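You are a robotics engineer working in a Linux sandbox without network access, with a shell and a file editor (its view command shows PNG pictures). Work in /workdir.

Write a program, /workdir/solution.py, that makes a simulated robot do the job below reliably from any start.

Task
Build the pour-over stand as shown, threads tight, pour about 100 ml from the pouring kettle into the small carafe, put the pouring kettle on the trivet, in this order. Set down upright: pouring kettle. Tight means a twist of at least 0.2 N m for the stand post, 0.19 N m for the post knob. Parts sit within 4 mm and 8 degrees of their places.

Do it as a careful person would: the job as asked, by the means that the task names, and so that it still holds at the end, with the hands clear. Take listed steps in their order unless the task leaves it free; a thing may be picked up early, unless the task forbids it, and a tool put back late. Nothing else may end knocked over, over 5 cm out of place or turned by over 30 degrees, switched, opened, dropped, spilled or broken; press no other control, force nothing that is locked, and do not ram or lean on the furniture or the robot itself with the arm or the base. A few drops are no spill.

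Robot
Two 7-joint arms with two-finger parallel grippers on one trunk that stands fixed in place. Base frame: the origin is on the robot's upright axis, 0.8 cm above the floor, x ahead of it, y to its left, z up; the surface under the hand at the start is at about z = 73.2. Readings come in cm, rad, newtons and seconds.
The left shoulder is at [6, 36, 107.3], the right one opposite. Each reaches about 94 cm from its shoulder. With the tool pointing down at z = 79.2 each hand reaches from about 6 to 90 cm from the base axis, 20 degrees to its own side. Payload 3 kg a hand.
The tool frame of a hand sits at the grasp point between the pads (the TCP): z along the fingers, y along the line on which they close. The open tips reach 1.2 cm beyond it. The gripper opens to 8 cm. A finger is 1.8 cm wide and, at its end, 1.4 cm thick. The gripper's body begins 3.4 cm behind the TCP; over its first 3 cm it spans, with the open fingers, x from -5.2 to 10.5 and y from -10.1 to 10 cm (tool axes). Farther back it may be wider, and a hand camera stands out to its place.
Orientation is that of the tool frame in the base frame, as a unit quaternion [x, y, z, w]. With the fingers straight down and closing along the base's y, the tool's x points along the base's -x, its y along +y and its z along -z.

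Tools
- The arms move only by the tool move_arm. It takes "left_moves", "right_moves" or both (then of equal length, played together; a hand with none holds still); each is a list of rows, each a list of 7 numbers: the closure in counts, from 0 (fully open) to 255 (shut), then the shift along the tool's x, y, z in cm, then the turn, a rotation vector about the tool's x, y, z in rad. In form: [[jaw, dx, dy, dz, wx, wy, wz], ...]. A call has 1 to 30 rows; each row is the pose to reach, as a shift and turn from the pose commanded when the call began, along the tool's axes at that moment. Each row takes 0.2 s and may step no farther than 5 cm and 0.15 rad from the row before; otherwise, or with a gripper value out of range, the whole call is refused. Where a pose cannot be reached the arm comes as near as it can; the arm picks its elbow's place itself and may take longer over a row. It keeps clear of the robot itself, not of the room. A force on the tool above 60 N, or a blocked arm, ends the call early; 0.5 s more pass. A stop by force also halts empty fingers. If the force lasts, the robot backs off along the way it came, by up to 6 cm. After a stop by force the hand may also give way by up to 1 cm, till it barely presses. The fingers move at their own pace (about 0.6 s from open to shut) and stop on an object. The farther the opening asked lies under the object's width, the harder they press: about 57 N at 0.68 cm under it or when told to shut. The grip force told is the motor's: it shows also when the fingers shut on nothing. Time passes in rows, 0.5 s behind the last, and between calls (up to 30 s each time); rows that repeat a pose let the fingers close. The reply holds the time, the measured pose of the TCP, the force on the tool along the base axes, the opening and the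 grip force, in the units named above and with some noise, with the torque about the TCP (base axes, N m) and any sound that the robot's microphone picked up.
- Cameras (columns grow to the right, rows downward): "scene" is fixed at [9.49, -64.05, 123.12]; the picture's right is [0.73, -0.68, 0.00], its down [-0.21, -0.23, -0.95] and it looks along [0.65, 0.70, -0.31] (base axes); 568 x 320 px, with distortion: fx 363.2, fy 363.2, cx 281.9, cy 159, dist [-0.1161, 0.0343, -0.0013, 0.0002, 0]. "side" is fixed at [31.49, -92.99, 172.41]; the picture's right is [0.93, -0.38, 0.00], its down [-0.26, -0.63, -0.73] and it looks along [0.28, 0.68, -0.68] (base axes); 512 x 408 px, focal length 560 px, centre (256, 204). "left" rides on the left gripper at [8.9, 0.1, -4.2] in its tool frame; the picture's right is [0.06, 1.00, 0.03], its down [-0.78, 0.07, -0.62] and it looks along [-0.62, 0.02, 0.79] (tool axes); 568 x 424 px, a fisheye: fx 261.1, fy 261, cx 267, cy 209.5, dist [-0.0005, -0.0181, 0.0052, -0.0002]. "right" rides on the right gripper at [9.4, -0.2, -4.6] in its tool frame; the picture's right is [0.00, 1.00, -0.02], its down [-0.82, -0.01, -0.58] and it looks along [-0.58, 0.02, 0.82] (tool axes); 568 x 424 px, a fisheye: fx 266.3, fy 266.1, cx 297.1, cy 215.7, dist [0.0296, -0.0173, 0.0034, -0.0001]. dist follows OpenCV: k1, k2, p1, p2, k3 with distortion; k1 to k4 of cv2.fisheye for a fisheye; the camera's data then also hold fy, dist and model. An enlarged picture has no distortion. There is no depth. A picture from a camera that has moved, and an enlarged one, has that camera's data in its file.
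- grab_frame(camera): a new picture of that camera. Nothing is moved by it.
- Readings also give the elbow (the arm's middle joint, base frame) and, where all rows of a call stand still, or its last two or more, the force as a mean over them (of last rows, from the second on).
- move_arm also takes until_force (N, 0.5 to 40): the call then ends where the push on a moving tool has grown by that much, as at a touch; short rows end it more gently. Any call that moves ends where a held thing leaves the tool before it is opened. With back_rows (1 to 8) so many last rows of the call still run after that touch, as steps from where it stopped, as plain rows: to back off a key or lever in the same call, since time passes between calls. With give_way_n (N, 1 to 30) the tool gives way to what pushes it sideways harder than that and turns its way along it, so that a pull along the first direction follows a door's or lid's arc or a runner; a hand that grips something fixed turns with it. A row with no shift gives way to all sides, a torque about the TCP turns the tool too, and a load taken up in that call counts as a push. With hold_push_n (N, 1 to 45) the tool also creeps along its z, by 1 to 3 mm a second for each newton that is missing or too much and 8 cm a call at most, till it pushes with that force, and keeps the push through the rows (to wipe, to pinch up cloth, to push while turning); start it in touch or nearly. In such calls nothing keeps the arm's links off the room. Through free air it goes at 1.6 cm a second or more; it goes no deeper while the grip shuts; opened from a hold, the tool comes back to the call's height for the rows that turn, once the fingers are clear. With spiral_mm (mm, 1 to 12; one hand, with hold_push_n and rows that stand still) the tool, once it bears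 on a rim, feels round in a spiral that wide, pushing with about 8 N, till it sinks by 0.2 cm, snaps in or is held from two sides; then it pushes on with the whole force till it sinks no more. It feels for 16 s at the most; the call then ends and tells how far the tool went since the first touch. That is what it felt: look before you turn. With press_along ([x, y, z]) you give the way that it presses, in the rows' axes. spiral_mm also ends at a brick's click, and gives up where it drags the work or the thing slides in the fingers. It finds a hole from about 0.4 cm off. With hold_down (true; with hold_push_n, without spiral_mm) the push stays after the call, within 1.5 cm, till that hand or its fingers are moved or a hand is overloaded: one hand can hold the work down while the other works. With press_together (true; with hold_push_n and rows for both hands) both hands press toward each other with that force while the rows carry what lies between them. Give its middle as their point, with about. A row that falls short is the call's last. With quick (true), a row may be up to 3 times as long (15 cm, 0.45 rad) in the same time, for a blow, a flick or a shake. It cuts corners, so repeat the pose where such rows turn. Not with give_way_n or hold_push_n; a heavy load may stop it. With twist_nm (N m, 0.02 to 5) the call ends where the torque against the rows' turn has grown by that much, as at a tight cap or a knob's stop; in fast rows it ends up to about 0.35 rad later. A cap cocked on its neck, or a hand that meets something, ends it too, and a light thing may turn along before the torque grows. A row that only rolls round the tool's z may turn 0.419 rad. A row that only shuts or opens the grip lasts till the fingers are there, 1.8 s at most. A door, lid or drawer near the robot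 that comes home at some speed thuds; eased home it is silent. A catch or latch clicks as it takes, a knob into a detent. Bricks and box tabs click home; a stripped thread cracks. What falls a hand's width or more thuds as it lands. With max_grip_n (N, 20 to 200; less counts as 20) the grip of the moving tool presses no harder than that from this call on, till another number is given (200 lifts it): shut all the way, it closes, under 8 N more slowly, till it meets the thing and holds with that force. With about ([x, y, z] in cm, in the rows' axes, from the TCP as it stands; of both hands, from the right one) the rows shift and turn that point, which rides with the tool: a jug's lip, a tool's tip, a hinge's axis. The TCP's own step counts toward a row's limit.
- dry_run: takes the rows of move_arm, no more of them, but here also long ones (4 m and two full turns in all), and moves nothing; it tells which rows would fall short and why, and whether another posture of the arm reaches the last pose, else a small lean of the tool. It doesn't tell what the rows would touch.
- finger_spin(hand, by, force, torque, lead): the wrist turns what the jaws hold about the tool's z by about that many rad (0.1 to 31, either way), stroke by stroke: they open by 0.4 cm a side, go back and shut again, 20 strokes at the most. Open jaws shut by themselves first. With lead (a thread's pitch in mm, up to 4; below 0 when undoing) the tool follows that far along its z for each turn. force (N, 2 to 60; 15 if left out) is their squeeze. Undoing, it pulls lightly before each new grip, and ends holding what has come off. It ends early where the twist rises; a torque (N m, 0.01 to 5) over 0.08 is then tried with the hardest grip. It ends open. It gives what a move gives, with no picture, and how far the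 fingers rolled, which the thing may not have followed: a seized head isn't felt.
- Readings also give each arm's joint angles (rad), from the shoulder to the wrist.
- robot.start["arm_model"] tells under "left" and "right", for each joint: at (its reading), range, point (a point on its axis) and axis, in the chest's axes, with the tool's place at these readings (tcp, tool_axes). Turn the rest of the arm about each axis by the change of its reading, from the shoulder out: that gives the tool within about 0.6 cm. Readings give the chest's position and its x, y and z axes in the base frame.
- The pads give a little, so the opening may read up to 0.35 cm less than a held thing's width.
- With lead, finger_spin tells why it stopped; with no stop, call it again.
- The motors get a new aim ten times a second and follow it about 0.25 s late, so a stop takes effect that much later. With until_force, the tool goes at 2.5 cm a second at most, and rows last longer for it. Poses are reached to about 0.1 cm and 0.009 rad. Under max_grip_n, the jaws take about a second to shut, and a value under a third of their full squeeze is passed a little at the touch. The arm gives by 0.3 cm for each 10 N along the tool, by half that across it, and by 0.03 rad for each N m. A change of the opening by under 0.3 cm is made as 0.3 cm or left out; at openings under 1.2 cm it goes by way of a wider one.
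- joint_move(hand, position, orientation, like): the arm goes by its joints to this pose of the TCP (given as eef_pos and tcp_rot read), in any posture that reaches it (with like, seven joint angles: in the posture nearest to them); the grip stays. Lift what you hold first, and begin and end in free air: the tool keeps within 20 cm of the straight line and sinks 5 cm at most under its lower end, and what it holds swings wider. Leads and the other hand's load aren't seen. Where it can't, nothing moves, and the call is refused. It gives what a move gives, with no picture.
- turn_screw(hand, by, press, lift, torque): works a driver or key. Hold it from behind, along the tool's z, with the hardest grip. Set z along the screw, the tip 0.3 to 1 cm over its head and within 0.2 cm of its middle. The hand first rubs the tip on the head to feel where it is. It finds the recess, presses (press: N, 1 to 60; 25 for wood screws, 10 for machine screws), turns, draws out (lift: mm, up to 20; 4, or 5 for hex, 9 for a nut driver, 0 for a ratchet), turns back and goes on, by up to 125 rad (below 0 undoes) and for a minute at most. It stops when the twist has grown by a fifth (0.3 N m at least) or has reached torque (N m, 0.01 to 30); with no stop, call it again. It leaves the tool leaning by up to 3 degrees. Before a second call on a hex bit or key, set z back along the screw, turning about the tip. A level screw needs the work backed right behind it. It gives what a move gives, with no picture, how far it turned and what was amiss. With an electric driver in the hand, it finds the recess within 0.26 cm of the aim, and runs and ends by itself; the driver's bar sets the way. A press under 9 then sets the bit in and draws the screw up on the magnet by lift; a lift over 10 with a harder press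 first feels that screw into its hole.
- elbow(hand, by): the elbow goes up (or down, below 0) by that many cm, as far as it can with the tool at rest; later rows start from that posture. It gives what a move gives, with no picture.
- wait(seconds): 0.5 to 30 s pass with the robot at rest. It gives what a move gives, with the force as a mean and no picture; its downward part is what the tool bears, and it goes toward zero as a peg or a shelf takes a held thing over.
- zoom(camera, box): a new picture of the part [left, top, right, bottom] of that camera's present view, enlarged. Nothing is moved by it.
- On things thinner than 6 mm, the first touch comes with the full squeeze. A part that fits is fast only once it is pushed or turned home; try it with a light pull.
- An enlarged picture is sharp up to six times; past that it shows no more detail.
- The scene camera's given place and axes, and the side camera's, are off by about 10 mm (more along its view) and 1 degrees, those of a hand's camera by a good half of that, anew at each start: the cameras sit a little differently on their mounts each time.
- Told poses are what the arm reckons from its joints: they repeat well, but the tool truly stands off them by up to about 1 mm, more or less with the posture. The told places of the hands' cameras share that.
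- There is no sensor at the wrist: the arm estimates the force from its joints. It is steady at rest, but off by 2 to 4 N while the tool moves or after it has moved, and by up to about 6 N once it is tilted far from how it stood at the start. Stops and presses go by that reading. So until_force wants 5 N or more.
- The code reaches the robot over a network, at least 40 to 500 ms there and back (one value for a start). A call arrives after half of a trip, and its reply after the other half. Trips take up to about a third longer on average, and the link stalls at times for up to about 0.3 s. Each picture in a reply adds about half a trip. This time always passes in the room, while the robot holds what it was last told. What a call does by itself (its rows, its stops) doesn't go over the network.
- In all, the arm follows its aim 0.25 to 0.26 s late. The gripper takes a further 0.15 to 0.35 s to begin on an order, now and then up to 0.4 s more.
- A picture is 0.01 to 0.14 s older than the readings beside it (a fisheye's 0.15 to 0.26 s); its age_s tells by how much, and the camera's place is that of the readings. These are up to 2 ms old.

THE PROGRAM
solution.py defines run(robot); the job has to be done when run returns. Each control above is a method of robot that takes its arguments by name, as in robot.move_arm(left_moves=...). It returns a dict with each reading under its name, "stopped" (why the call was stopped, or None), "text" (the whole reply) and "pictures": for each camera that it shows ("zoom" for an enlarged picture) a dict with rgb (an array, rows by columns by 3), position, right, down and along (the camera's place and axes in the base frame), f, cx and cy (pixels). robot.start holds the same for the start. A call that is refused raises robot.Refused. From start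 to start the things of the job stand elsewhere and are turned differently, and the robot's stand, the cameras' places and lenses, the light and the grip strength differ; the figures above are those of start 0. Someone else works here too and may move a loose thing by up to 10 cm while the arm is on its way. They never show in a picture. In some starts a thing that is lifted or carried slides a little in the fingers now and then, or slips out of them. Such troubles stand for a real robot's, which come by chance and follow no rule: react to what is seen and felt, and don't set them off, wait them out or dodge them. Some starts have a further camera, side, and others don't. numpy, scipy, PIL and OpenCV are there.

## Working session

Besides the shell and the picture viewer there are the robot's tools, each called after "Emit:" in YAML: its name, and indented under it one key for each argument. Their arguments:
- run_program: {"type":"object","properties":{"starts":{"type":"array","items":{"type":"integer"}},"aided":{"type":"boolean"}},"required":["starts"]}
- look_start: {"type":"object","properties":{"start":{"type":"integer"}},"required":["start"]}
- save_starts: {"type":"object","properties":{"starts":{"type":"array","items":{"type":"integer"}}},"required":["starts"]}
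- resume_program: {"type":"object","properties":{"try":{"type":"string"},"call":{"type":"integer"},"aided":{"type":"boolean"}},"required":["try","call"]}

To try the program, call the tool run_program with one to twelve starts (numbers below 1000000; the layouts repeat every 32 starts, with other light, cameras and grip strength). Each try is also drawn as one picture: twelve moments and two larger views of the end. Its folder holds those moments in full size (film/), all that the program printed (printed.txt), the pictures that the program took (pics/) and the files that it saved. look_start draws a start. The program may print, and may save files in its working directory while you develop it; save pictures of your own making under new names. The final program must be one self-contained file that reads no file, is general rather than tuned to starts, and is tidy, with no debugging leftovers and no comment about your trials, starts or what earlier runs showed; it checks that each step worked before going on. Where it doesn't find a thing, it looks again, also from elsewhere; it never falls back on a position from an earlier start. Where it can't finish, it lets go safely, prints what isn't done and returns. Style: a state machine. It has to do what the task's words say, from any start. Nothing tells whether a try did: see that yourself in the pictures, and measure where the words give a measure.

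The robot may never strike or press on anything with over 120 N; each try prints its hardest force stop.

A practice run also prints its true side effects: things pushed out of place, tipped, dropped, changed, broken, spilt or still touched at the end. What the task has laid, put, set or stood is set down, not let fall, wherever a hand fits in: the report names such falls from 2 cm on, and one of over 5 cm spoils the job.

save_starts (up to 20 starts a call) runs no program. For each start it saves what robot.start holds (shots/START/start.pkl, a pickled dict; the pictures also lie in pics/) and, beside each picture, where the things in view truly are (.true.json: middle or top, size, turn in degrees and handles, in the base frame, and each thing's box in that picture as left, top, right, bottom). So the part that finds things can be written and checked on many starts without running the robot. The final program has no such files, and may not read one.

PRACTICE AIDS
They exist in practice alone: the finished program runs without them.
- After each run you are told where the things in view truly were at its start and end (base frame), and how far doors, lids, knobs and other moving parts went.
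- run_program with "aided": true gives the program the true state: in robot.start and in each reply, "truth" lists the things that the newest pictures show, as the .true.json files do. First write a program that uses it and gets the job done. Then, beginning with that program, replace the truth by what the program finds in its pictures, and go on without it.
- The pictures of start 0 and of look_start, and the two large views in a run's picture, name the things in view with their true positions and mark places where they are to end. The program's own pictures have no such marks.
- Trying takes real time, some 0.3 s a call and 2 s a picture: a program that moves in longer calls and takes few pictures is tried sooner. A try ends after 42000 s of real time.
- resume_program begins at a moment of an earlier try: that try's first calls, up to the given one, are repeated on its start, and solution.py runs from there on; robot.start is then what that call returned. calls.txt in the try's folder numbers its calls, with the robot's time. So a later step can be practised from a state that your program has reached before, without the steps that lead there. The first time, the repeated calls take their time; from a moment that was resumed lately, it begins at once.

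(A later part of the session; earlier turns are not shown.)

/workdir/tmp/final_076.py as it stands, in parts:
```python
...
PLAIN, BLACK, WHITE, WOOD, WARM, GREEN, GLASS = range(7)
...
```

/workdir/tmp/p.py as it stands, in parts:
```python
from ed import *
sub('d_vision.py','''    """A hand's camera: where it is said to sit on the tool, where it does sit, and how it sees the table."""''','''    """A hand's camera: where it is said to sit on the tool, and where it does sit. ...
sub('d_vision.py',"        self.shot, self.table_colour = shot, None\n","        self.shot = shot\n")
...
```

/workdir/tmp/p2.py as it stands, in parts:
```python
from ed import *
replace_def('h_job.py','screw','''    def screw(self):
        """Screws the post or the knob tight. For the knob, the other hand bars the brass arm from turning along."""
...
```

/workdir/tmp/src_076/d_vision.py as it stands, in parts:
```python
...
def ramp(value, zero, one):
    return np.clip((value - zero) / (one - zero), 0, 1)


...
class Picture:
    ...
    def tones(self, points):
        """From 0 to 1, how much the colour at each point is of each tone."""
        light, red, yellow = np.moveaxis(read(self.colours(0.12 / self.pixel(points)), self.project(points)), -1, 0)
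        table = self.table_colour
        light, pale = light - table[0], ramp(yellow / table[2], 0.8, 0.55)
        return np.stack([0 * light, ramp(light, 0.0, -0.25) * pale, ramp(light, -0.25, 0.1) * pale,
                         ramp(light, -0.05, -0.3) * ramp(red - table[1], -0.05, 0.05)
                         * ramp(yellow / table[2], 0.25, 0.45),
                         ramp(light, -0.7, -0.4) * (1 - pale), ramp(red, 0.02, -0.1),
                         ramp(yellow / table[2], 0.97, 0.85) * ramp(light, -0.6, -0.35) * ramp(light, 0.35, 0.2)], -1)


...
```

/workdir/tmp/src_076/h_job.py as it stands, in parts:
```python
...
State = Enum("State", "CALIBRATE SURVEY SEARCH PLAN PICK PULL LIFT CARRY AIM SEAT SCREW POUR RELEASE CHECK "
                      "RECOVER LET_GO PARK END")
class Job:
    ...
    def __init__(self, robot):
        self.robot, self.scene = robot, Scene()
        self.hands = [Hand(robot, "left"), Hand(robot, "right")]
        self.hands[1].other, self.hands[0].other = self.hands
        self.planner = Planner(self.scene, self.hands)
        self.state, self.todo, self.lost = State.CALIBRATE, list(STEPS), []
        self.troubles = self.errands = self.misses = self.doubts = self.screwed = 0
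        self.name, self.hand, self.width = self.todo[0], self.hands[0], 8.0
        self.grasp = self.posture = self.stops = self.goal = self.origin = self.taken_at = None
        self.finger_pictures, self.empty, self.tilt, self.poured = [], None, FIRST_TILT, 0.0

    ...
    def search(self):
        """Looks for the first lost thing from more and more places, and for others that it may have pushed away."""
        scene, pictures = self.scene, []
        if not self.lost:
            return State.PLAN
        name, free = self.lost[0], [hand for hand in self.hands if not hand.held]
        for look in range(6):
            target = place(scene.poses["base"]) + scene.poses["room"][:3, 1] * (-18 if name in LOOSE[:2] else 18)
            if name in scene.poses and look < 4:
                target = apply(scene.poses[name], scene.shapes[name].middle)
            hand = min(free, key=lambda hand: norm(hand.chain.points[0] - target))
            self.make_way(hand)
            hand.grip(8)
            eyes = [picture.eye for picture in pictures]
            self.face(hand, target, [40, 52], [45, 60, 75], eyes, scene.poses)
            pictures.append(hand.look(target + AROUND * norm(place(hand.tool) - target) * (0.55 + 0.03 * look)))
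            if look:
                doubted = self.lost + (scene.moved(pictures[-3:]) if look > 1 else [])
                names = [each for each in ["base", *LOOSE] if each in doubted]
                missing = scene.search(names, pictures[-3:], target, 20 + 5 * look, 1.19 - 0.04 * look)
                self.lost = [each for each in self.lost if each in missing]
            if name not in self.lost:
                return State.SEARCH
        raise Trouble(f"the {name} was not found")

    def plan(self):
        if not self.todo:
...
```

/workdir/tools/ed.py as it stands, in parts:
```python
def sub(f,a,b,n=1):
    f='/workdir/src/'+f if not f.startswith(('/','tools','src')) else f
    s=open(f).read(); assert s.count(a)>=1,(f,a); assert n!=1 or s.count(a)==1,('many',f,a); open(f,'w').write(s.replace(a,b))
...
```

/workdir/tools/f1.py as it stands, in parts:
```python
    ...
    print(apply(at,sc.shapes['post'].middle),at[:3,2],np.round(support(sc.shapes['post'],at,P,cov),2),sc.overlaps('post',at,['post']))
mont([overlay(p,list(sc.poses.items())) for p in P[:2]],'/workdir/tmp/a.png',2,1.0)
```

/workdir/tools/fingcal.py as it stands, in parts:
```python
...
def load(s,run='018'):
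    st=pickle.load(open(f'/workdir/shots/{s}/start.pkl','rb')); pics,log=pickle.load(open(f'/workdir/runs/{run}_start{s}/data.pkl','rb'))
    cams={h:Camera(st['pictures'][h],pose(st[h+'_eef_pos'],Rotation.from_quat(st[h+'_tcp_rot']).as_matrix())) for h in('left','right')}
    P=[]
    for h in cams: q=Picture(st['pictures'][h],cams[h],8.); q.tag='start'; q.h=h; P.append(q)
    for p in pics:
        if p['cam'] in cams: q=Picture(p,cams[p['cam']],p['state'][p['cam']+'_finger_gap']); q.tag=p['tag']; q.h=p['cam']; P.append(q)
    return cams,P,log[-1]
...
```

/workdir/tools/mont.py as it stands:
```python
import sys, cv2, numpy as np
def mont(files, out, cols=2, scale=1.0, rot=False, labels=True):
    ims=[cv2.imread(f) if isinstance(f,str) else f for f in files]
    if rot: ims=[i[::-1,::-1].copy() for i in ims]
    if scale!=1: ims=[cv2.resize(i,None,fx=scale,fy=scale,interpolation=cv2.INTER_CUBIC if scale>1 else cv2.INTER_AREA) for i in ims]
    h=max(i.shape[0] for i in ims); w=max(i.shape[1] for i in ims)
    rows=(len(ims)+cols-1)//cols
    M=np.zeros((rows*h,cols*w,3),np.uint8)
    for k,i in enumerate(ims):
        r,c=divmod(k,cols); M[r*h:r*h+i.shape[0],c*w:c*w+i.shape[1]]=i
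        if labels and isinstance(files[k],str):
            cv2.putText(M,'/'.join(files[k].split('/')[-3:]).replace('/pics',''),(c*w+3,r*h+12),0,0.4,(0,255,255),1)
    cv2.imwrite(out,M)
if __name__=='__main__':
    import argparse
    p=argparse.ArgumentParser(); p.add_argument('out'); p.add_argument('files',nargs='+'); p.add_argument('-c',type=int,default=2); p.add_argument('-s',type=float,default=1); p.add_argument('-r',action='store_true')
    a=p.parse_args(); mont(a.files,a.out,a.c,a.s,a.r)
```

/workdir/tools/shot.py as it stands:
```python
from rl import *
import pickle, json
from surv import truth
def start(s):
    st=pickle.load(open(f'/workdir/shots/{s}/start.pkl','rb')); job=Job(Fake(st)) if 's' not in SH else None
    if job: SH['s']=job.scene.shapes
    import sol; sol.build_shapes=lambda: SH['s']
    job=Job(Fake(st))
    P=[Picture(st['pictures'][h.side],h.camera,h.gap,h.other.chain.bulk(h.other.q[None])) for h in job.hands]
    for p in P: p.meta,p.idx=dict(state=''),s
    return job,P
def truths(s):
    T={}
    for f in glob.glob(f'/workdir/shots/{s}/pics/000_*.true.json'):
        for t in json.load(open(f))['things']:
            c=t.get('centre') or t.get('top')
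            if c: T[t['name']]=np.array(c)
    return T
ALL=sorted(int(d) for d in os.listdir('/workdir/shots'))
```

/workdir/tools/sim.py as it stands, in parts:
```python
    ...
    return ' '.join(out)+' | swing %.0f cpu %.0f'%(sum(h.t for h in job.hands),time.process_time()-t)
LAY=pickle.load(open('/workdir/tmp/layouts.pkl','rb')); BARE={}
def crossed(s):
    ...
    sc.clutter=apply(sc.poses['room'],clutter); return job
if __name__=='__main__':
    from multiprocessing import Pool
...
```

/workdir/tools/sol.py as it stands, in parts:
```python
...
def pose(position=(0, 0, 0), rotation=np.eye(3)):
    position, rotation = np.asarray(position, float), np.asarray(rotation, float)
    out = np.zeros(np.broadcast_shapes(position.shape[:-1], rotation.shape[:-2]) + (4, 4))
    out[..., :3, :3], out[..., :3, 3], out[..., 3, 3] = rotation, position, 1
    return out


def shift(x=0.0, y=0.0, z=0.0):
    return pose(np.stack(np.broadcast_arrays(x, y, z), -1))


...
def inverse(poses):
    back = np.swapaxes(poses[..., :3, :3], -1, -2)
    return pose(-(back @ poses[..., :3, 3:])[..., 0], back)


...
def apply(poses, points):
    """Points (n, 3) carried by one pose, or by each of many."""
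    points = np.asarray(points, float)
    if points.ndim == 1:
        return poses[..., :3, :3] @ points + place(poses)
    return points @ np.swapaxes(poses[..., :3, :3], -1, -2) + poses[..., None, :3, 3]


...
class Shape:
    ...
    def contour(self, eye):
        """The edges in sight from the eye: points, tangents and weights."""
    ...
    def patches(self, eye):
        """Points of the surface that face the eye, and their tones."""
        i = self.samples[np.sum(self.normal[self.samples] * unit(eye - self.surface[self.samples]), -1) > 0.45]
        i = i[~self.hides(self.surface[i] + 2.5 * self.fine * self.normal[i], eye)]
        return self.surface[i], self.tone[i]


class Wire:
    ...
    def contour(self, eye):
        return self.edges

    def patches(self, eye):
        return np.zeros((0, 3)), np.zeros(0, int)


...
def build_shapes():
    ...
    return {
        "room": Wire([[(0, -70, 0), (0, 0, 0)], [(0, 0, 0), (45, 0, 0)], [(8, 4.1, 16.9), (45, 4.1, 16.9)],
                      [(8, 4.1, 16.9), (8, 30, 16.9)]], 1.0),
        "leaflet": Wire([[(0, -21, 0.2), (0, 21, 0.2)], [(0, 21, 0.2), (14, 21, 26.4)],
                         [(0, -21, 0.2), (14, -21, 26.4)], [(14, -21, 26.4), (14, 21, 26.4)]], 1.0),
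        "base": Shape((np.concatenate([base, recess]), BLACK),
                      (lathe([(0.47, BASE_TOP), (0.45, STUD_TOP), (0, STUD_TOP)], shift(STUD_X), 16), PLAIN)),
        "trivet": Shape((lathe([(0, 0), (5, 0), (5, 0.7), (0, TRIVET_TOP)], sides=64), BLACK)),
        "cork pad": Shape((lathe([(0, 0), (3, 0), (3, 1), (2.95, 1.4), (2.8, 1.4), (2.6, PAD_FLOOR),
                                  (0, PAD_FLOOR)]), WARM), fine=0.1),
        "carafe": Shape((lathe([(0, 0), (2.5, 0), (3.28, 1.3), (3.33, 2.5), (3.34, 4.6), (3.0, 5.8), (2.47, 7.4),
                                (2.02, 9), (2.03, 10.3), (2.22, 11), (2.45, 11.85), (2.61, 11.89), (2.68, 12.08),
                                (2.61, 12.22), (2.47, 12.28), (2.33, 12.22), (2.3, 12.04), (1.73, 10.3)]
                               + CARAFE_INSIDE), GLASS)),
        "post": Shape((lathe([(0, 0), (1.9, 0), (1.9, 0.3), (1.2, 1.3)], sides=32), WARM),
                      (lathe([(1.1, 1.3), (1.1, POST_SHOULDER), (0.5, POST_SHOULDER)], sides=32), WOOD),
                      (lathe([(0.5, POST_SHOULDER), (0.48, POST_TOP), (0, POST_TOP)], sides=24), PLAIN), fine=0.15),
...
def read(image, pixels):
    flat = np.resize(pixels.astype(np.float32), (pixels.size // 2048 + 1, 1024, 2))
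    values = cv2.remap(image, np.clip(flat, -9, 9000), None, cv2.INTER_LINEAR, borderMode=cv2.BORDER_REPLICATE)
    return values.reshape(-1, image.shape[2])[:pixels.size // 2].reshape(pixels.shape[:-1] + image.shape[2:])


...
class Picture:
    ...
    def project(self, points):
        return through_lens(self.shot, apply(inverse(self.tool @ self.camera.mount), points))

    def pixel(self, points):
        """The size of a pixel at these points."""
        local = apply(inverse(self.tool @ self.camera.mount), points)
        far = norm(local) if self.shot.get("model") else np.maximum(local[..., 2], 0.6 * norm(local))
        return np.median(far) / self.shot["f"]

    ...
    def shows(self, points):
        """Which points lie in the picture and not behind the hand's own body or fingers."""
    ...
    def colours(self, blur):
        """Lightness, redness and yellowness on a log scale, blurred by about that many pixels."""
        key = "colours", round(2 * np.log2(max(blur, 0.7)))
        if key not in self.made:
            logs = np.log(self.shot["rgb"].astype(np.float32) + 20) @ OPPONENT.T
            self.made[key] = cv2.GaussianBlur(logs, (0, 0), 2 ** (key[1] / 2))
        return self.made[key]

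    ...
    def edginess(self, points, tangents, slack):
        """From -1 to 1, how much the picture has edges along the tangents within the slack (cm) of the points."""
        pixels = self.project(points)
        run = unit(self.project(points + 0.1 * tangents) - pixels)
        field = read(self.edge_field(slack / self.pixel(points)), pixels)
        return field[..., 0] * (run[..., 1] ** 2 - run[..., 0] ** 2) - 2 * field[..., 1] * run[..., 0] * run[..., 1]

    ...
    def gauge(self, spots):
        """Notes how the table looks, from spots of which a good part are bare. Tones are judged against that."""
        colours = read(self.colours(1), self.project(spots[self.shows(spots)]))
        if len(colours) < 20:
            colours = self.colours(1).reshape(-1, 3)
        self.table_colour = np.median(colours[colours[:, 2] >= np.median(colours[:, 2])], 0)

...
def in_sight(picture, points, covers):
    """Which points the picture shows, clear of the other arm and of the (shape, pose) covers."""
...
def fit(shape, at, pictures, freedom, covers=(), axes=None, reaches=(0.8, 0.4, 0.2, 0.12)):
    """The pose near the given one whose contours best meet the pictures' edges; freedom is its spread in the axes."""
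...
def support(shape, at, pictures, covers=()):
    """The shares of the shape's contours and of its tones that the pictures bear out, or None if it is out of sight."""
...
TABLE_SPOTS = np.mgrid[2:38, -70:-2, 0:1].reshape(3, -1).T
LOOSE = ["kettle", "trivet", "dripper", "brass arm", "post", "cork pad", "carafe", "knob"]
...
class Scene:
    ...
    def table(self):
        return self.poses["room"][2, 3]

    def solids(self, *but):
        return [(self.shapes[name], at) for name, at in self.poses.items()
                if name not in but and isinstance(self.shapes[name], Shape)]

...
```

```bash
cd /workdir/tools && cat > col1.py <<'E'
"""colours of each thing's patches in the saved starts -> tmp/cols.pkl"""
from shot import *
from multiprocessing import Pool
LAY=pickle.load(open('/workdir/tmp/layouts.pkl','rb'))
def one(s):
    job,P=start(s); sc=job.scene; L=LAY[s%32]; dz=truths(s)['cork pad'][2]-.7-L['room'][2,3]; out=[]
    for k,p in enumerate(P):
        sc.poses={n:shift(z=dz)@a for n,a in L.items()}; names=['base']+LOOSE
        E=[(sc.shapes[n].contour(apply(inverse(sc.poses[n]),p.eye)),sc.poses[n]) for n in names]
        X=np.concatenate([apply(a,c[0])[::4] for c,a in E]); T=np.concatenate([(c[1]@a[:3,:3].T)[::4] for c,a in E]); v=p.shows(X)
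        if v.sum()<50: continue
        off=np.mgrid[-2.4:2.5:.3,-2.4:2.5:.3,0:1].reshape(3,-1).T; o=off[p.edginess(X[v]+off[:,None],T[v],.4).mean(1).argmax()]
        sc.poses={n:pose(o)@a for n,a in sc.poses.items()}; p.gauge(apply(sc.poses['room'],TABLE_SPOTS))
        for n in names:
            S=sc.shapes[n]; cov=sc.solids(n); at=fit(S,sc.poses[n],[p],(.5,.5,0,0,0,.03),cov,reaches=(.6,.4,.3))
            if in_sight(p,apply(at,S.hull),cov).mean()<.8: continue
            sh=support(S,at,[p],cov)
            if sh is None: continue
            Y,t=S.patches(apply(inverse(at),p.eye)); Y=apply(at,Y); v=in_sight(p,Y,cov)
            if v.any(): out.append(dict(s=s,k=k,n=n,edge=sh[0],tone=sh[1],c=read(p.colours(.12/p.pixel(Y[v])),p.project(Y[v])),t=t[v],table=p.table_colour))
    return out
if __name__=='__main__':
    old=pickle.load(open('/workdir/tmp/cols.pkl','rb')) if os.path.exists('/workdir/tmp/cols.pkl') else []
    with Pool(2) as Q: R=old+sum(Q.map(one,[s for s in ALL if s not in {r['s'] for r in old}]),[])
    pickle.dump(R,open('/workdir/tmp/cols.pkl','wb'))
    for n in ['base']+LOOSE:
        r=sorted([x for x in R if x['n']==n and x['edge']>(.4 if n=='carafe' else .7)],key=lambda x:x['tone'])
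        print(n,len(r),np.percentile([x['tone'] for x in r],[0,2,10,50]),[(x['s'],x['k']) for x in r[:5]],'edge',np.percentile([x['edge'] for x in R if x['n']==n],[0,2,10,50]))
    print('table',np.percentile([x['table'] for x in R],[0,5,50,95,100],axis=0))
E
timeout 560 python col1.py
```

```text
base 119 [0.72 0.87 0.92 0.99] [(1001, 0), (16, 1), (8, 0), (0, 1), (86, 0)] edge [0.25 0.39 0.48 0.79]
kettle 177 [0.21 0.57 0.75 0.94] [(21, 1), (18, 0), (18, 1), (1042, 1), (1021, 1)] edge [0.19 0.39 0.76 0.89]
trivet 177 [0.78 0.82 0.86 0.96] [(26, 0), (1041, 0), (24, 0), (54, 0), (1038, 0)] edge [0.54 0.63 0.82 0.99]
dripper 173 [0.47 0.51 0.63 0.81] [(1043, 1), (86, 0), (1047, 1), (1011, 1), (1045, 0)] edge [0.31 0.55 0.73 0.84]
brass arm 189 [0.46 0.63 0.83 0.97] [(1, 0), (8, 0), (1025, 0), (1059, 0), (19, 1)] edge [0.76 0.78 0.83 0.91]
post 144 [0.32 0.44 0.59 0.84] [(1017, 0), (1034, 1), (1024, 0), (1034, 0), (1018, 1)] edge [0.35 0.43 0.57 0.8 ]
cork pad 183 [0.59 0.68 0.8  0.94] [(1019, 1), (1024, 1), (1019, 0), (1032, 1), (20, 0)] edge [0.63 0.8  0.84 0.93]
carafe 185 [0.47 0.57 0.78 0.96] [(16, 0), (9, 1), (5, 1), (7, 1), (0, 1)] edge [0.29 0.46 0.57 0.69]
knob 164 [0.36 0.43 0.51 0.69] [(1014, 0), (1017, 1), (1037, 0), (1035, 0), (1057, 1)] edge [0.27 0.53 0.71 0.94]
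table [[4.53 0.03 0.3 ]
 [4.77 0.09 0.34]
 [5.03 0.2  0.52]
 [5.26 0.32 0.85]
 [5.35 0.39 1.14]]
```

Emit:
save_starts:
  starts: [325,1060,1061,1062,1063,1064,1065,1066,1067,1068,1069,1070,1071,1072,1073,1074,1075,1076,1077,1078]

```text
shots/325: start.pkl, pics/000_scene.true.json, pics/000_right.true.json, pics/000_left.true.json, pics/000_side.true.json
shots/1060: start.pkl, pics/000_scene.true.json, pics/000_right.true.json, pics/000_left.true.json, pics/000_side.true.json
shots/1061: start.pkl, pics/000_scene.true.json, pics/000_right.true.json, pics/000_left.true.json, pics/000_side.true.json
shots/1062: start.pkl, pics/000_scene.true.json, pics/000_right.true.json, pics/000_left.true.json, pics/000_side.true.json
shots/1063: start.pkl, pics/000_scene.true.json, pics/000_right.true.json, pics/000_left.true.json, pics/000_side.true.json
shots/1064: start.pkl, pics/000_scene.true.json, pics/000_right.true.json, pics/000_left.true.json, pics/000_side.true.json
shots/1065: start.pkl, pics/000_scene.true.json, pics/000_right.true.json, pics/000_left.true.json, pics/000_side.true.json
shots/1066: start.pkl, pics/000_scene.true.json, pics/000_right.true.json, pics/000_left.true.json, pics/000_side.true.json
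shots/1067: start.pkl, pics/000_scene.true.json, pics/000_right.true.json, pics/000_left.true.json, pics/000_side.true.json
shots/1068: start.pkl, pics/000_scene.true.json, pics/000_right.true.json, pics/000_left.true.json, pics/000_side.true.json
shots/1069: start.pkl, pics/000_scene.true.json, pics/000_right.true.json, pics/000_left.true.json, pics/000_side.true.json
shots/1070: start.pkl, pics/000_scene.true.json, pics/000_right.true.json, pics/000_left.true.json, pics/000_side.true.json
shots/1071: start.pkl, pics/000_scene.true.json, pics/000_right.true.json, pics/000_left.true.json, pics/000_side.true.json
shots/1072: start.pkl, pics/000_scene.true.json, pics/000_right.true.json, pics/000_left.true.json, pics/000_side.true.json
shots/1073: start.pkl, pics/000_scene.true.json, pics/000_right.true.json, pics/000_left.true.json, pics/000_side.true.json
shots/1074: start.pkl, pics/000_scene.true.json, pics/000_right.true.json, pics/000_left.true.json, pics/000_side.true.json
shots/1075: start.pkl, pics/000_scene.true.json, pics/000_right.true.json, pics/000_left.true.json, pics/000_side.true.json
shots/1076: start.pkl, pics/000_scene.true.json, pics/000_right.true.json, pics/000_left.true.json, pics/000_side.true.json
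shots/1077: start.pkl, pics/000_scene.true.json, pics/000_right.true.json, pics/000_left.true.json, pics/000_side.true.json
shots/1078: start.pkl, pics/000_scene.true.json, pics/000_right.true.json, pics/000_left.true.json, pics/000_side.true.json
```

Emit:
save_starts:
  starts: [1079,1080,1081,1082,1083,1084,1085,1086,1087,1088,1089,1090,1091,1092,1093,1094,1095,1096,1097,1098]

```text
shots/1079: start.pkl, pics/000_scene.true.json, pics/000_right.true.json, pics/000_left.true.json, pics/000_side.true.json
shots/1080: start.pkl, pics/000_scene.true.json, pics/000_right.true.json, pics/000_left.true.json, pics/000_side.true.json
shots/1081: start.pkl, pics/000_scene.true.json, pics/000_right.true.json, pics/000_left.true.json, pics/000_side.true.json
shots/1082: start.pkl, pics/000_scene.true.json, pics/000_right.true.json, pics/000_left.true.json, pics/000_side.true.json
shots/1083: start.pkl, pics/000_scene.true.json, pics/000_right.true.json, pics/000_left.true.json, pics/000_side.true.json
shots/1084: start.pkl, pics/000_scene.true.json, pics/000_right.true.json, pics/000_left.true.json, pics/000_side.true.json
shots/1085: start.pkl, pics/000_scene.true.json, pics/000_right.true.json, pics/000_left.true.json, pics/000_side.true.json
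shots/1086: start.pkl, pics/000_scene.true.json, pics/000_right.true.json, pics/000_left.true.json, pics/000_side.true.json
shots/1087: start.pkl, pics/000_scene.true.json, pics/000_right.true.json, pics/000_left.true.json, pics/000_side.true.json
shots/1088: start.pkl, pics/000_scene.true.json, pics/000_right.true.json, pics/000_left.true.json, pics/000_side.true.json
shots/1089: start.pkl, pics/000_scene.true.json, pics/000_right.true.json, pics/000_left.true.json, pics/000_side.true.json
shots/1090: start.pkl, pics/000_scene.true.json, pics/000_right.true.json, pics/000_left.true.json, pics/000_side.true.json
shots/1091: start.pkl, pics/000_scene.true.json, pics/000_right.true.json, pics/000_left.true.json, pics/000_side.true.json
shots/1092: start.pkl, pics/000_scene.true.json, pics/000_right.true.json, pics/000_left.true.json, pics/000_side.true.json
shots/1093: start.pkl, pics/000_scene.true.json, pics/000_right.true.json, pics/000_left.true.json, pics/000_side.true.json
shots/1094: start.pkl, pics/000_scene.true.json, pics/000_right.true.json, pics/000_left.true.json, pics/000_side.true.json
shots/1095: start.pkl, pics/000_scene.true.json, pics/000_right.true.json, pics/000_left.true.json, pics/000_side.true.json
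shots/1096: start.pkl, pics/000_scene.true.json, pics/000_right.true.json, pics/000_left.true.json, pics/000_side.true.json
shots/1097: start.pkl, pics/000_scene.true.json, pics/000_right.true.json, pics/000_left.true.json, pics/000_side.true.json
shots/1098: start.pkl, pics/000_scene.true.json, pics/000_right.true.json, pics/000_left.true.json, pics/000_side.true.json
```

Emit:
save_starts:
  starts: [1099,1100,1101,1102,1103,1104,1105,1106,1107,1108,1109,1110,1111,1112,1113,1114,1115,1116,1117,1118]

```text
shots/1099: start.pkl, pics/000_scene.true.json, pics/000_right.true.json, pics/000_left.true.json, pics/000_side.true.json
shots/1100: start.pkl, pics/000_scene.true.json, pics/000_right.true.json, pics/000_left.true.json, pics/000_side.true.json
shots/1101: start.pkl, pics/000_scene.true.json, pics/000_right.true.json, pics/000_left.true.json, pics/000_side.true.json
shots/1102: start.pkl, pics/000_scene.true.json, pics/000_right.true.json, pics/000_left.true.json, pics/000_side.true.json
shots/1103: start.pkl, pics/000_scene.true.json, pics/000_right.true.json, pics/000_left.true.json, pics/000_side.true.json
shots/1104: start.pkl, pics/000_scene.true.json, pics/000_right.true.json, pics/000_left.true.json, pics/000_side.true.json
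shots/1105: start.pkl, pics/000_scene.true.json, pics/000_right.true.json, pics/000_left.true.json, pics/000_side.true.json
shots/1106: start.pkl, pics/000_scene.true.json, pics/000_right.true.json, pics/000_left.true.json, pics/000_side.true.json
shots/1107: start.pkl, pics/000_scene.true.json, pics/000_right.true.json, pics/000_left.true.json, pics/000_side.true.json
shots/1108: start.pkl, pics/000_scene.true.json, pics/000_right.true.json, pics/000_left.true.json, pics/000_side.true.json
shots/1109: start.pkl, pics/000_scene.true.json, pics/000_right.true.json, pics/000_left.true.json, pics/000_side.true.json
shots/1110: start.pkl, pics/000_scene.true.json, pics/000_right.true.json, pics/000_left.true.json, pics/000_side.true.json
shots/1111: start.pkl, pics/000_scene.true.json, pics/000_right.true.json, pics/000_left.true.json, pics/000_side.true.json
shots/1112: start.pkl, pics/000_scene.true.json, pics/000_right.true.json, pics/000_left.true.json, pics/000_side.true.json
shots/1113: start.pkl, pics/000_scene.true.json, pics/000_right.true.json, pics/000_left.true.json, pics/000_side.true.json
shots/1114: start.pkl, pics/000_scene.true.json, pics/000_right.true.json, pics/000_left.true.json, pics/000_side.true.json
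shots/1115: start.pkl, pics/000_scene.true.json, pics/000_right.true.json, pics/000_left.true.json, pics/000_side.true.json
shots/1116: start.pkl, pics/000_scene.true.json, pics/000_right.true.json, pics/000_left.true.json, pics/000_side.true.json
shots/1117: start.pkl, pics/000_scene.true.json, pics/000_right.true.json, pics/000_left.true.json, pics/000_side.true.json
shots/1118: start.pkl, pics/000_scene.true.json, pics/000_right.true.json, pics/000_left.true.json, pics/000_side.true.json
```

Emit:
save_starts:
  starts: [1119,1120,1121,1122,1123,1124,1125,1126,1127,1128,1129,1130,1131,1132,1133,1134,1135,1136,1137,1138]

```text
shots/1119: start.pkl, pics/000_scene.true.json, pics/000_right.true.json, pics/000_left.true.json, pics/000_side.true.json
shots/1120: start.pkl, pics/000_scene.true.json, pics/000_right.true.json, pics/000_left.true.json, pics/000_side.true.json
shots/1121: start.pkl, pics/000_scene.true.json, pics/000_right.true.json, pics/000_left.true.json, pics/000_side.true.json
shots/1122: start.pkl, pics/000_scene.true.json, pics/000_right.true.json, pics/000_left.true.json, pics/000_side.true.json
shots/1123: start.pkl, pics/000_scene.true.json, pics/000_right.true.json, pics/000_left.true.json, pics/000_side.true.json
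shots/1124: start.pkl, pics/000_scene.true.json, pics/000_right.true.json, pics/000_left.true.json, pics/000_side.true.json
shots/1125: start.pkl, pics/000_scene.true.json, pics/000_right.true.json, pics/000_left.true.json, pics/000_side.true.json
shots/1126: start.pkl, pics/000_scene.true.json, pics/000_right.true.json, pics/000_left.true.json, pics/000_side.true.json
shots/1127: start.pkl, pics/000_scene.true.json, pics/000_right.true.json, pics/000_left.true.json, pics/000_side.true.json
shots/1128: start.pkl, pics/000_scene.true.json, pics/000_right.true.json, pics/000_left.true.json, pics/000_side.true.json
shots/1129: start.pkl, pics/000_scene.true.json, pics/000_right.true.json, pics/000_left.true.json, pics/000_side.true.json
shots/1130: start.pkl, pics/000_scene.true.json, pics/000_right.true.json, pics/000_left.true.json, pics/000_side.true.json
shots/1131: start.pkl, pics/000_scene.true.json, pics/000_right.true.json, pics/000_left.true.json, pics/000_side.true.json
shots/1132: start.pkl, pics/000_scene.true.json, pics/000_right.true.json, pics/000_left.true.json, pics/000_side.true.json
shots/1133: start.pkl, pics/000_scene.true.json, pics/000_right.true.json, pics/000_left.true.json, pics/000_side.true.json
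shots/1134: start.pkl, pics/000_scene.true.json, pics/000_right.true.json, pics/000_left.true.json, pics/000_side.true.json
shots/1135: start.pkl, pics/000_scene.true.json, pics/000_right.true.json, pics/000_left.true.json, pics/000_side.true.json
shots/1136: start.pkl, pics/000_scene.true.json, pics/000_right.true.json, pics/000_left.true.json, pics/000_side.true.json
shots/1137: start.pkl, pics/000_scene.true.json, pics/000_right.true.json, pics/000_left.true.json, pics/000_side.true.json
shots/1138: start.pkl, pics/000_scene.true.json, pics/000_right.true.json, pics/000_left.true.json, pics/000_side.true.json
```

Emit:
save_starts:
  starts: [1139,1140,1141,1142,1143,1144,1145,1146,1147,1148,1149,1150,1151,1152,1153,1154,1155,1156,1157,1158]

```text
shots/1139: start.pkl, pics/000_scene.true.json, pics/000_right.true.json, pics/000_left.true.json, pics/000_side.true.json
shots/1140: start.pkl, pics/000_scene.true.json, pics/000_right.true.json, pics/000_left.true.json, pics/000_side.true.json
shots/1141: start.pkl, pics/000_scene.true.json, pics/000_right.true.json, pics/000_left.true.json, pics/000_side.true.json
shots/1142: start.pkl, pics/000_scene.true.json, pics/000_right.true.json, pics/000_left.true.json, pics/000_side.true.json
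shots/1143: start.pkl, pics/000_scene.true.json, pics/000_right.true.json, pics/000_left.true.json, pics/000_side.true.json
shots/1144: start.pkl, pics/000_scene.true.json, pics/000_right.true.json, pics/000_left.true.json, pics/000_side.true.json
shots/1145: start.pkl, pics/000_scene.true.json, pics/000_right.true.json, pics/000_left.true.json, pics/000_side.true.json
shots/1146: start.pkl, pics/000_scene.true.json, pics/000_right.true.json, pics/000_left.true.json, pics/000_side.true.json
shots/1147: start.pkl, pics/000_scene.true.json, pics/000_right.true.json, pics/000_left.true.json, pics/000_side.true.json
shots/1148: start.pkl, pics/000_scene.true.json, pics/000_right.true.json, pics/000_left.true.json, pics/000_side.true.json
shots/1149: start.pkl, pics/000_scene.true.json, pics/000_right.true.json, pics/000_left.true.json, pics/000_side.true.json
shots/1150: start.pkl, pics/000_scene.true.json, pics/000_right.true.json, pics/000_left.true.json, pics/000_side.true.json
shots/1151: start.pkl, pics/000_scene.true.json, pics/000_right.true.json, pics/000_left.true.json, pics/000_side.true.json
shots/1152: start.pkl, pics/000_scene.true.json, pics/000_right.true.json, pics/000_left.true.json, pics/000_side.true.json
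shots/1153: start.pkl, pics/000_scene.true.json, pics/000_right.true.json, pics/000_left.true.json, pics/000_side.true.json
shots/1154: start.pkl, pics/000_scene.true.json, pics/000_right.true.json, pics/000_left.true.json, pics/000_side.true.json
shots/1155: start.pkl, pics/000_scene.true.json, pics/000_right.true.json, pics/000_left.true.json, pics/000_side.true.json
shots/1156: start.pkl, pics/000_scene.true.json, pics/000_right.true.json, pics/000_left.true.json, pics/000_side.true.json
shots/1157: start.pkl, pics/000_scene.true.json, pics/000_right.true.json, pics/000_left.true.json, pics/000_side.true.json
shots/1158: start.pkl, pics/000_scene.true.json, pics/000_right.true.json, pics/000_left.true.json, pics/000_side.true.json
```

```bash
cd /workdir/tools; timeout 500 python col1.py && cat > col2.py <<'E'
from shot import *
R=[x for x in pickle.load(open('/workdir/tmp/cols.pkl','rb')) if x['edge']>(.45 if x['n']=='carafe' else .75)]
G=[('post',WOOD,(30,60,140)),('trivet',BLACK,(0,0,0)),('knob',BLACK,(120,120,120)),('cork pad',WARM,(0,140,255)),('brass arm',WARM,(0,210,210)),('kettle',WHITE,(255,150,150)),('carafe',GLASS,(0,170,0))]
def plot(fx,fy,xr,yr,title):
    im=np.full((420,420,3),255,np.uint8); px=lambda x,y:(int((x-xr[0])/(xr[1]-xr[0])*420),int(420-(y-yr[0])/(yr[1]-yr[0])*420))
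    for v in np.linspace(*xr,5): cv2.line(im,px(v,yr[0]),px(v,yr[1]),(220,220,220)); cv2.putText(im,'%.2f'%v,px(v,yr[0]+.01*(yr[1]-yr[0])),0,.4,(0,0,0))
    for v in np.linspace(*yr,5): cv2.line(im,px(xr[0],v),px(xr[1],v),(220,220,220)); cv2.putText(im,'%.2f'%v,px(xr[0],v),0,.4,(0,0,0))
    for n,t,col in G:
        for x in R:
            if x['n']==n and (x['t']==t).sum()>3:
                c=np.median(x['c'][x['t']==t],0); cv2.circle(im,px(fx(c,x['table']),fy(c,x['table'])),4 if x['s']==325 else 1,col,-1)
    cv2.putText(im,title,(60,14),0,.5,(0,0,0)); return im
mont([plot(lambda c,t:t[1],lambda c,t:c[1],(-.1,.5),(-.2,.6),'red vs table red'),plot(lambda c,t:t[2],lambda c,t:c[2],(0,1.2),(-.4,1.6),'yellow vs table yellow'),plot(lambda c,t:c[2]/t[2],lambda c,t:c[0]-t[0],(-.5,2.5),(-1.5,.5),'light vs yellow ratio')],'/workdir/tmp/a.png',3,1.0)
E
python col2.py
```

```text
base 238 [0.72 0.89 0.92 0.99] [(1001, 0), (16, 1), (8, 0), (0, 1), (86, 0)] edge [0.25 0.41 0.5  0.78]
kettle 366 [0.14 0.57 0.77 0.94] [(1157, 1), (21, 1), (1063, 1), (18, 0), (325, 1)] edge [0.17 0.36 0.76 0.88]
trivet 366 [0.75 0.8  0.86 0.96] [(1105, 0), (1113, 0), (26, 0), (1085, 0), (1041, 0)] edge [0.29 0.64 0.83 0.99]
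dripper 359 [0.47 0.55 0.63 0.79] [(1043, 1), (86, 0), (1047, 1), (1011, 1), (1045, 0)] edge [0.31 0.6  0.73 0.84]
brass arm 389 [0.46 0.66 0.84 0.97] [(1, 0), (1142, 1), (8, 0), (1071, 0), (1025, 0)] edge [0.71 0.78 0.83 0.91]
post 297 [0.14 0.34 0.56 0.83] [(325, 1), (325, 0), (1101, 1), (1090, 1), (1125, 1)] edge [0.23 0.42 0.57 0.81]
cork pad 374 [0.42 0.66 0.8  0.95] [(1114, 1), (1114, 0), (1019, 1), (1093, 0), (1110, 0)] edge [0.63 0.78 0.84 0.93]
carafe 378 [0.47 0.58 0.77 0.97] [(16, 0), (1098, 1), (9, 1), (1069, 1), (5, 1)] edge [0.29 0.46 0.58 0.69]
knob 338 [0.29 0.42 0.51 0.7 ] [(1126, 1), (1014, 0), (1156, 1), (1077, 1), (1017, 1)] edge [0.04 0.51 0.71 0.95]
table [[4.53 0.02 0.26]
 [4.77 0.09 0.34]
 [5.03 0.21 0.53]
 [5.25 0.35 0.84]
 [5.35 0.41 1.14]]
```

View /workdir/tmp/a.png

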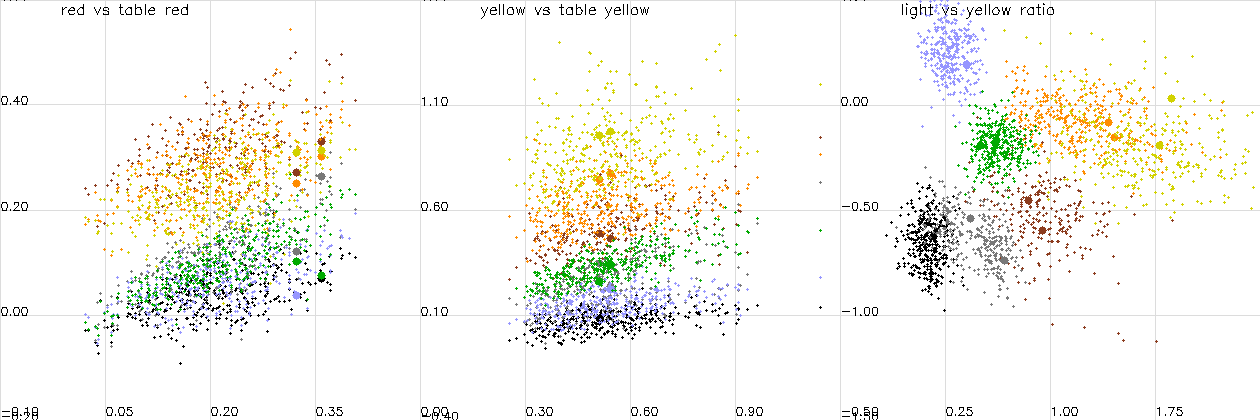

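```bash
cd /workdir && cat tools/ed.py; PYTHONPATH=tools python - <<'E'
from ed import sub
sub('d_vision.py','ramp(red - table[1], -0.05, 0.05)','ramp(red - 0.55 * table[1], 0.01, 0.11)')
sub('h_job.py','self.troubles = self.errands = self.misses = self.doubts = self.screwed = 0\n        self.name,','self.troubles = self.errands = self.misses = self.doubts = self.screwed = self.vain_searches = 0\n        self.name,')
sub('h_job.py','''                missing = scene.search(names, pictures[-3:], target, 20 + 5 * look, 1.19 - 0.04 * look)
''','''                least = max(1.19 - 0.04 * (look + self.vain_searches), 0.9)
                missing = scene.search(names, pictures[-3:], target, 20 + 5 * look, least)
''')
sub('h_job.py','''            if name not in self.lost:
                return State.SEARCH
        raise''','''            if name not in self.lost:
                self.vain_searches = 0
                return State.SEARCH
        self.vain_searches += 1
        raise''')
E
ls runs/076_start324/pics/*.png | sed 's#.*/##;s#.png##' | tr '\n' ' ' | cut -c1-1800
```

```text
def sub(f,a,b,n=1):
    f='/workdir/src/'+f if not f.startswith(('/','tools','src')) else f
    s=open(f).read(); assert s.count(a)>=1,(f,a); assert n!=1 or s.count(a)==1,('many',f,a); open(f,'w').write(s.replace(a,b))
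import re
def replace_def(f,name,new):
    """replaces a METHOD (or removes it if new is empty)"""
    f='/workdir/src/'+f; s=open(f).read()
    m=re.search(r'^( +)def '+name+r'\(.*?(?=^\1(def |@|# ---)|^\S|\Z)',s,flags=re.M|re.S); assert m,name
    tail=m.group(0)[len(m.group(0).rstrip()):]
    open(f,'w').write(s[:m.start()]+(new.strip('\n')+tail if new else '')+s[m.end():])
000_left 000_right 000_scene 000_side 003_zoom 007_zoom 008_zoom 009_left 013_zoom 016_zoom 017_zoom 018_right 025_zoom 027_zoom 031_zoom 032_zoom 039_zoom 040_zoom 044_zoom 045_zoom 054_left 055_right 057_zoom 059_zoom 065_zoom 078_right 079_left 080_zoom 083_zoom 088_zoom 092_zoom 093_right 094_left 095_zoom 098_zoom 100_zoom 104_zoom 113_left 114_right 115_zoom 117_zoom 122_zoom 127_zoom 128_left 129_right 130_zoom 132_zoom 134_zoom 137_zoom 141_zoom 146_left 147_right 148_zoom 150_zoom 155_zoom 161_zoom 162_left 163_right 165_zoom 176_left 177_right 178_zoom 181_zoom 185_zoom 194_zoom 198_zoom 204_zoom 208_zoom 216_right 217_zoom 219_zoom 224_zoom 229_zoom 230_right 231_zoom 235_zoom 237_zoom 246_zoom 248_zoom 252_zoom 258_zoom 260_zoom 272_zoom 275_zoom 279_zoom 284_zoom 286_zoom 295_zoom 297_zoom 302_zoom 307_zoom 308_left 310_zoom 319_zoom 321_zoom 325_zoom 331_zoom 333_zoom 341_zoom 344_zoom 348_zoom 353_zoom 355_zoom 364_zoom 366_zoom 370_zoom 375_zoom 377_zoom 386_zoom 388_zoom 392_zoom 398_zoom 400_zoom 408_zoom 410_zoom 415_zoom 420_zoom 421_left 422_zoom 425_zoom 427_zoom 436_zoom 438_zoom 442_zoom 447_zoom 448_left 450_zoom 459_zoom 461_zoom 465_zoom 470_zoom 472_zoom 481_zoom 483_zoom 487_zoom 492_zoom 494_zoom 503_zoom 505_zoom 509_zoom 514_zoom 516_zoom 
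```

View /workdir/runs/076_start324/film.png

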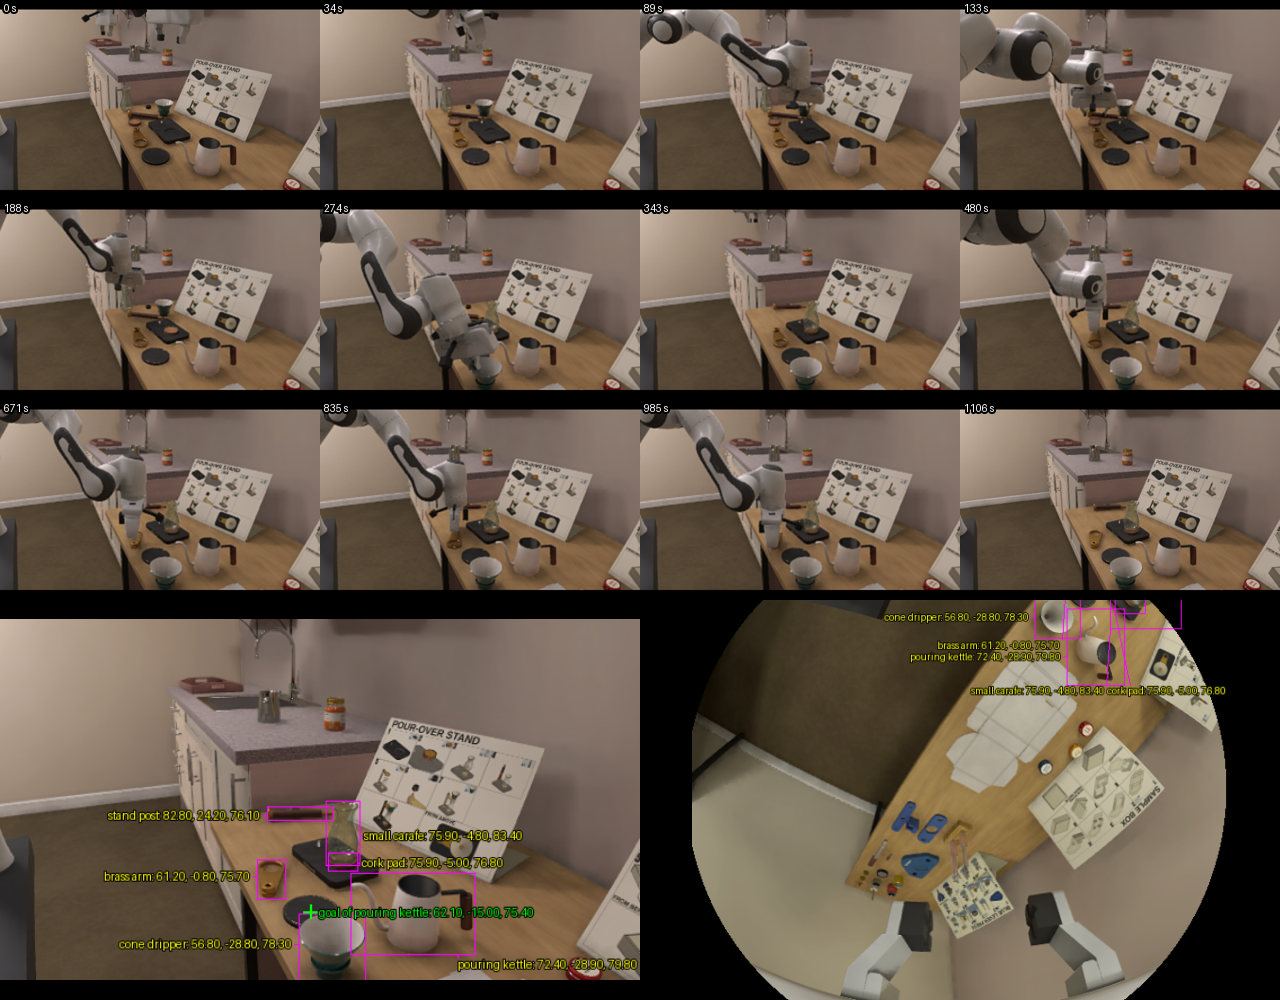

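```bash
cd /workdir/tools && python - <<'E'
import cv2
from mont import mont
d='/workdir/runs/076_start324/pics/'
mont([cv2.imread(d+f'{n:03d}_zoom.png') for n in (185,194,198,208,217,235)],'/workdir/tmp/a.png',3,0.65)
E
grep -n "" ../runs/076_start324/calls.txt | sed -n 160,182p | cut -d: -f2 | tr '\n' ';'
```

```text
160 329.8 s move_arm;161 330.1 s zoom;162 331.4 s move_arm;163 334.9 s joint_move;164 336.1 s move_arm;165 336.6 s zoom;166 342.6 s move_arm;167 344.3 s move_arm;168 346.1 s joint_move;169 347.2 s move_arm;170 347.6 s zoom;171 348.9 s move_arm;172 352.7 s joint_move;173 353.8 s move_arm;174 354.2 s zoom;175 366.4 s joint_move;176 368.2 s move_arm;177 369.7 s move_arm;178 372.6 s joint_move;179 375.4 s joint_move;180 377.2 s move_arm;181 377.6 s grab_frame;182 378.2 s zoom;
```

View /workdir/tmp/a.png

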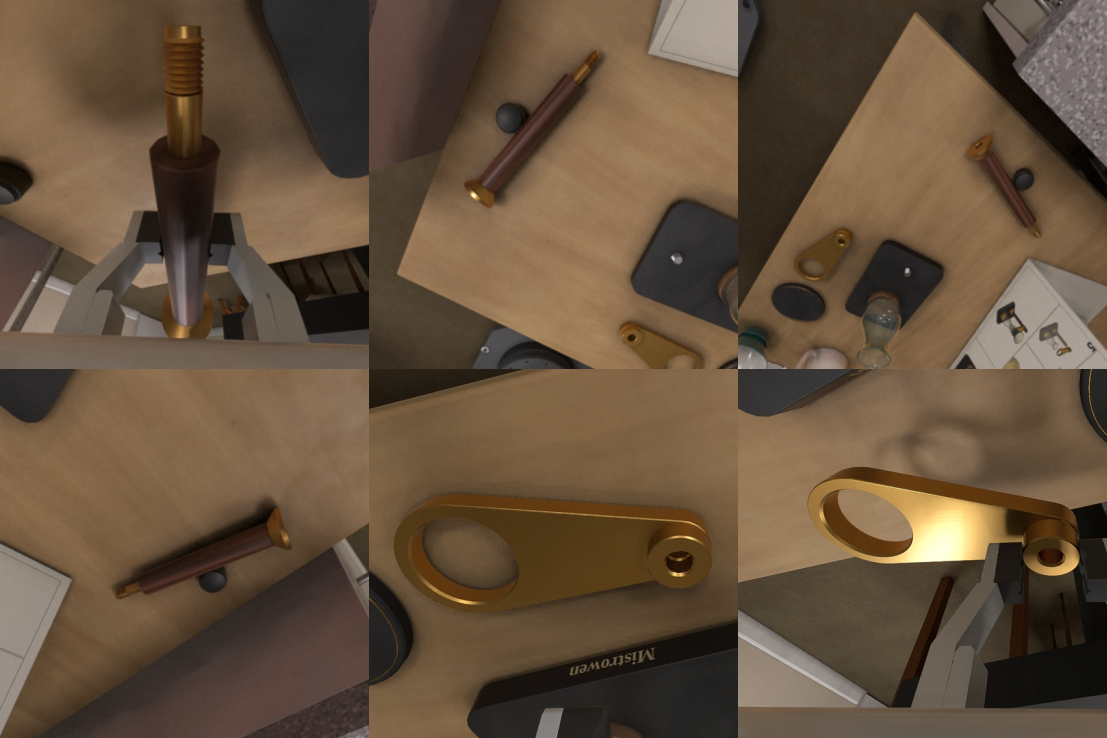

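```bash
cd /workdir && sed -n 1,75p src/a_geometry.py
```

```text
from contextlib import suppress
from copy import copy
from dataclasses import dataclass
from enum import Enum
from itertools import combinations
from typing import NamedTuple

import cv2
import numpy as np
from scipy import ndimage
from scipy.sparse import csgraph
from scipy.spatial.transform import Rotation

UP = np.array([0.0, 0.0, 1.0])


# ---------------------------------------------------------------- geometry (cm, rad; poses are 4x4)

def unit(v):
    v = np.asarray(v, float)
    return v / np.maximum(np.linalg.norm(v, axis=-1, keepdims=True), 1e-12)


def norm(v):
    return np.linalg.norm(v, axis=-1)


def wrap(angle):
    return (angle + np.pi) % (2 * np.pi) - np.pi


def heading(angle):
    return np.stack([np.cos(angle), np.sin(angle), np.zeros_like(angle)], -1)


def slanting(bearings, slopes):
    """Directions toward the bearings that point down by the slopes."""
    return heading(bearings) * np.cos(slopes)[:, None] - UP * np.sin(slopes)[:, None]


def pose(position=(0, 0, 0), rotation=np.eye(3)):
    position, rotation = np.asarray(position, float), np.asarray(rotation, float)
    out = np.zeros(np.broadcast_shapes(position.shape[:-1], rotation.shape[:-2]) + (4, 4))
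    out[..., :3, :3], out[..., :3, 3], out[..., 3, 3] = rotation, position, 1
    return out


def shift(x=0.0, y=0.0, z=0.0):
    return pose(np.stack(np.broadcast_arrays(x, y, z), -1))


def turn(x=0.0, y=0.0, z=0.0):
    vector = np.stack(np.broadcast_arrays(x, y, z), -1).astype(float)
    matrices = Rotation.from_rotvec(vector.reshape(-1, 3)).as_matrix()
    return pose(rotation=matrices.reshape(vector.shape[:-1] + (3, 3)))


def rotvec(poses):
    vectors = Rotation.from_matrix(poses[..., :3, :3].reshape(-1, 3, 3)).as_rotvec()
    return vectors.reshape(poses.shape[:-2] + (3,))


def inverse(poses):
    back = np.swapaxes(poses[..., :3, :3], -1, -2)
    return pose(-(back @ poses[..., :3, 3:])[..., 0], back)


def place(poses):
    return poses[..., :3, 3]


def yaw_of(poses):
    return np.arctan2(poses[..., 1, 0], poses[..., 0, 0])
```

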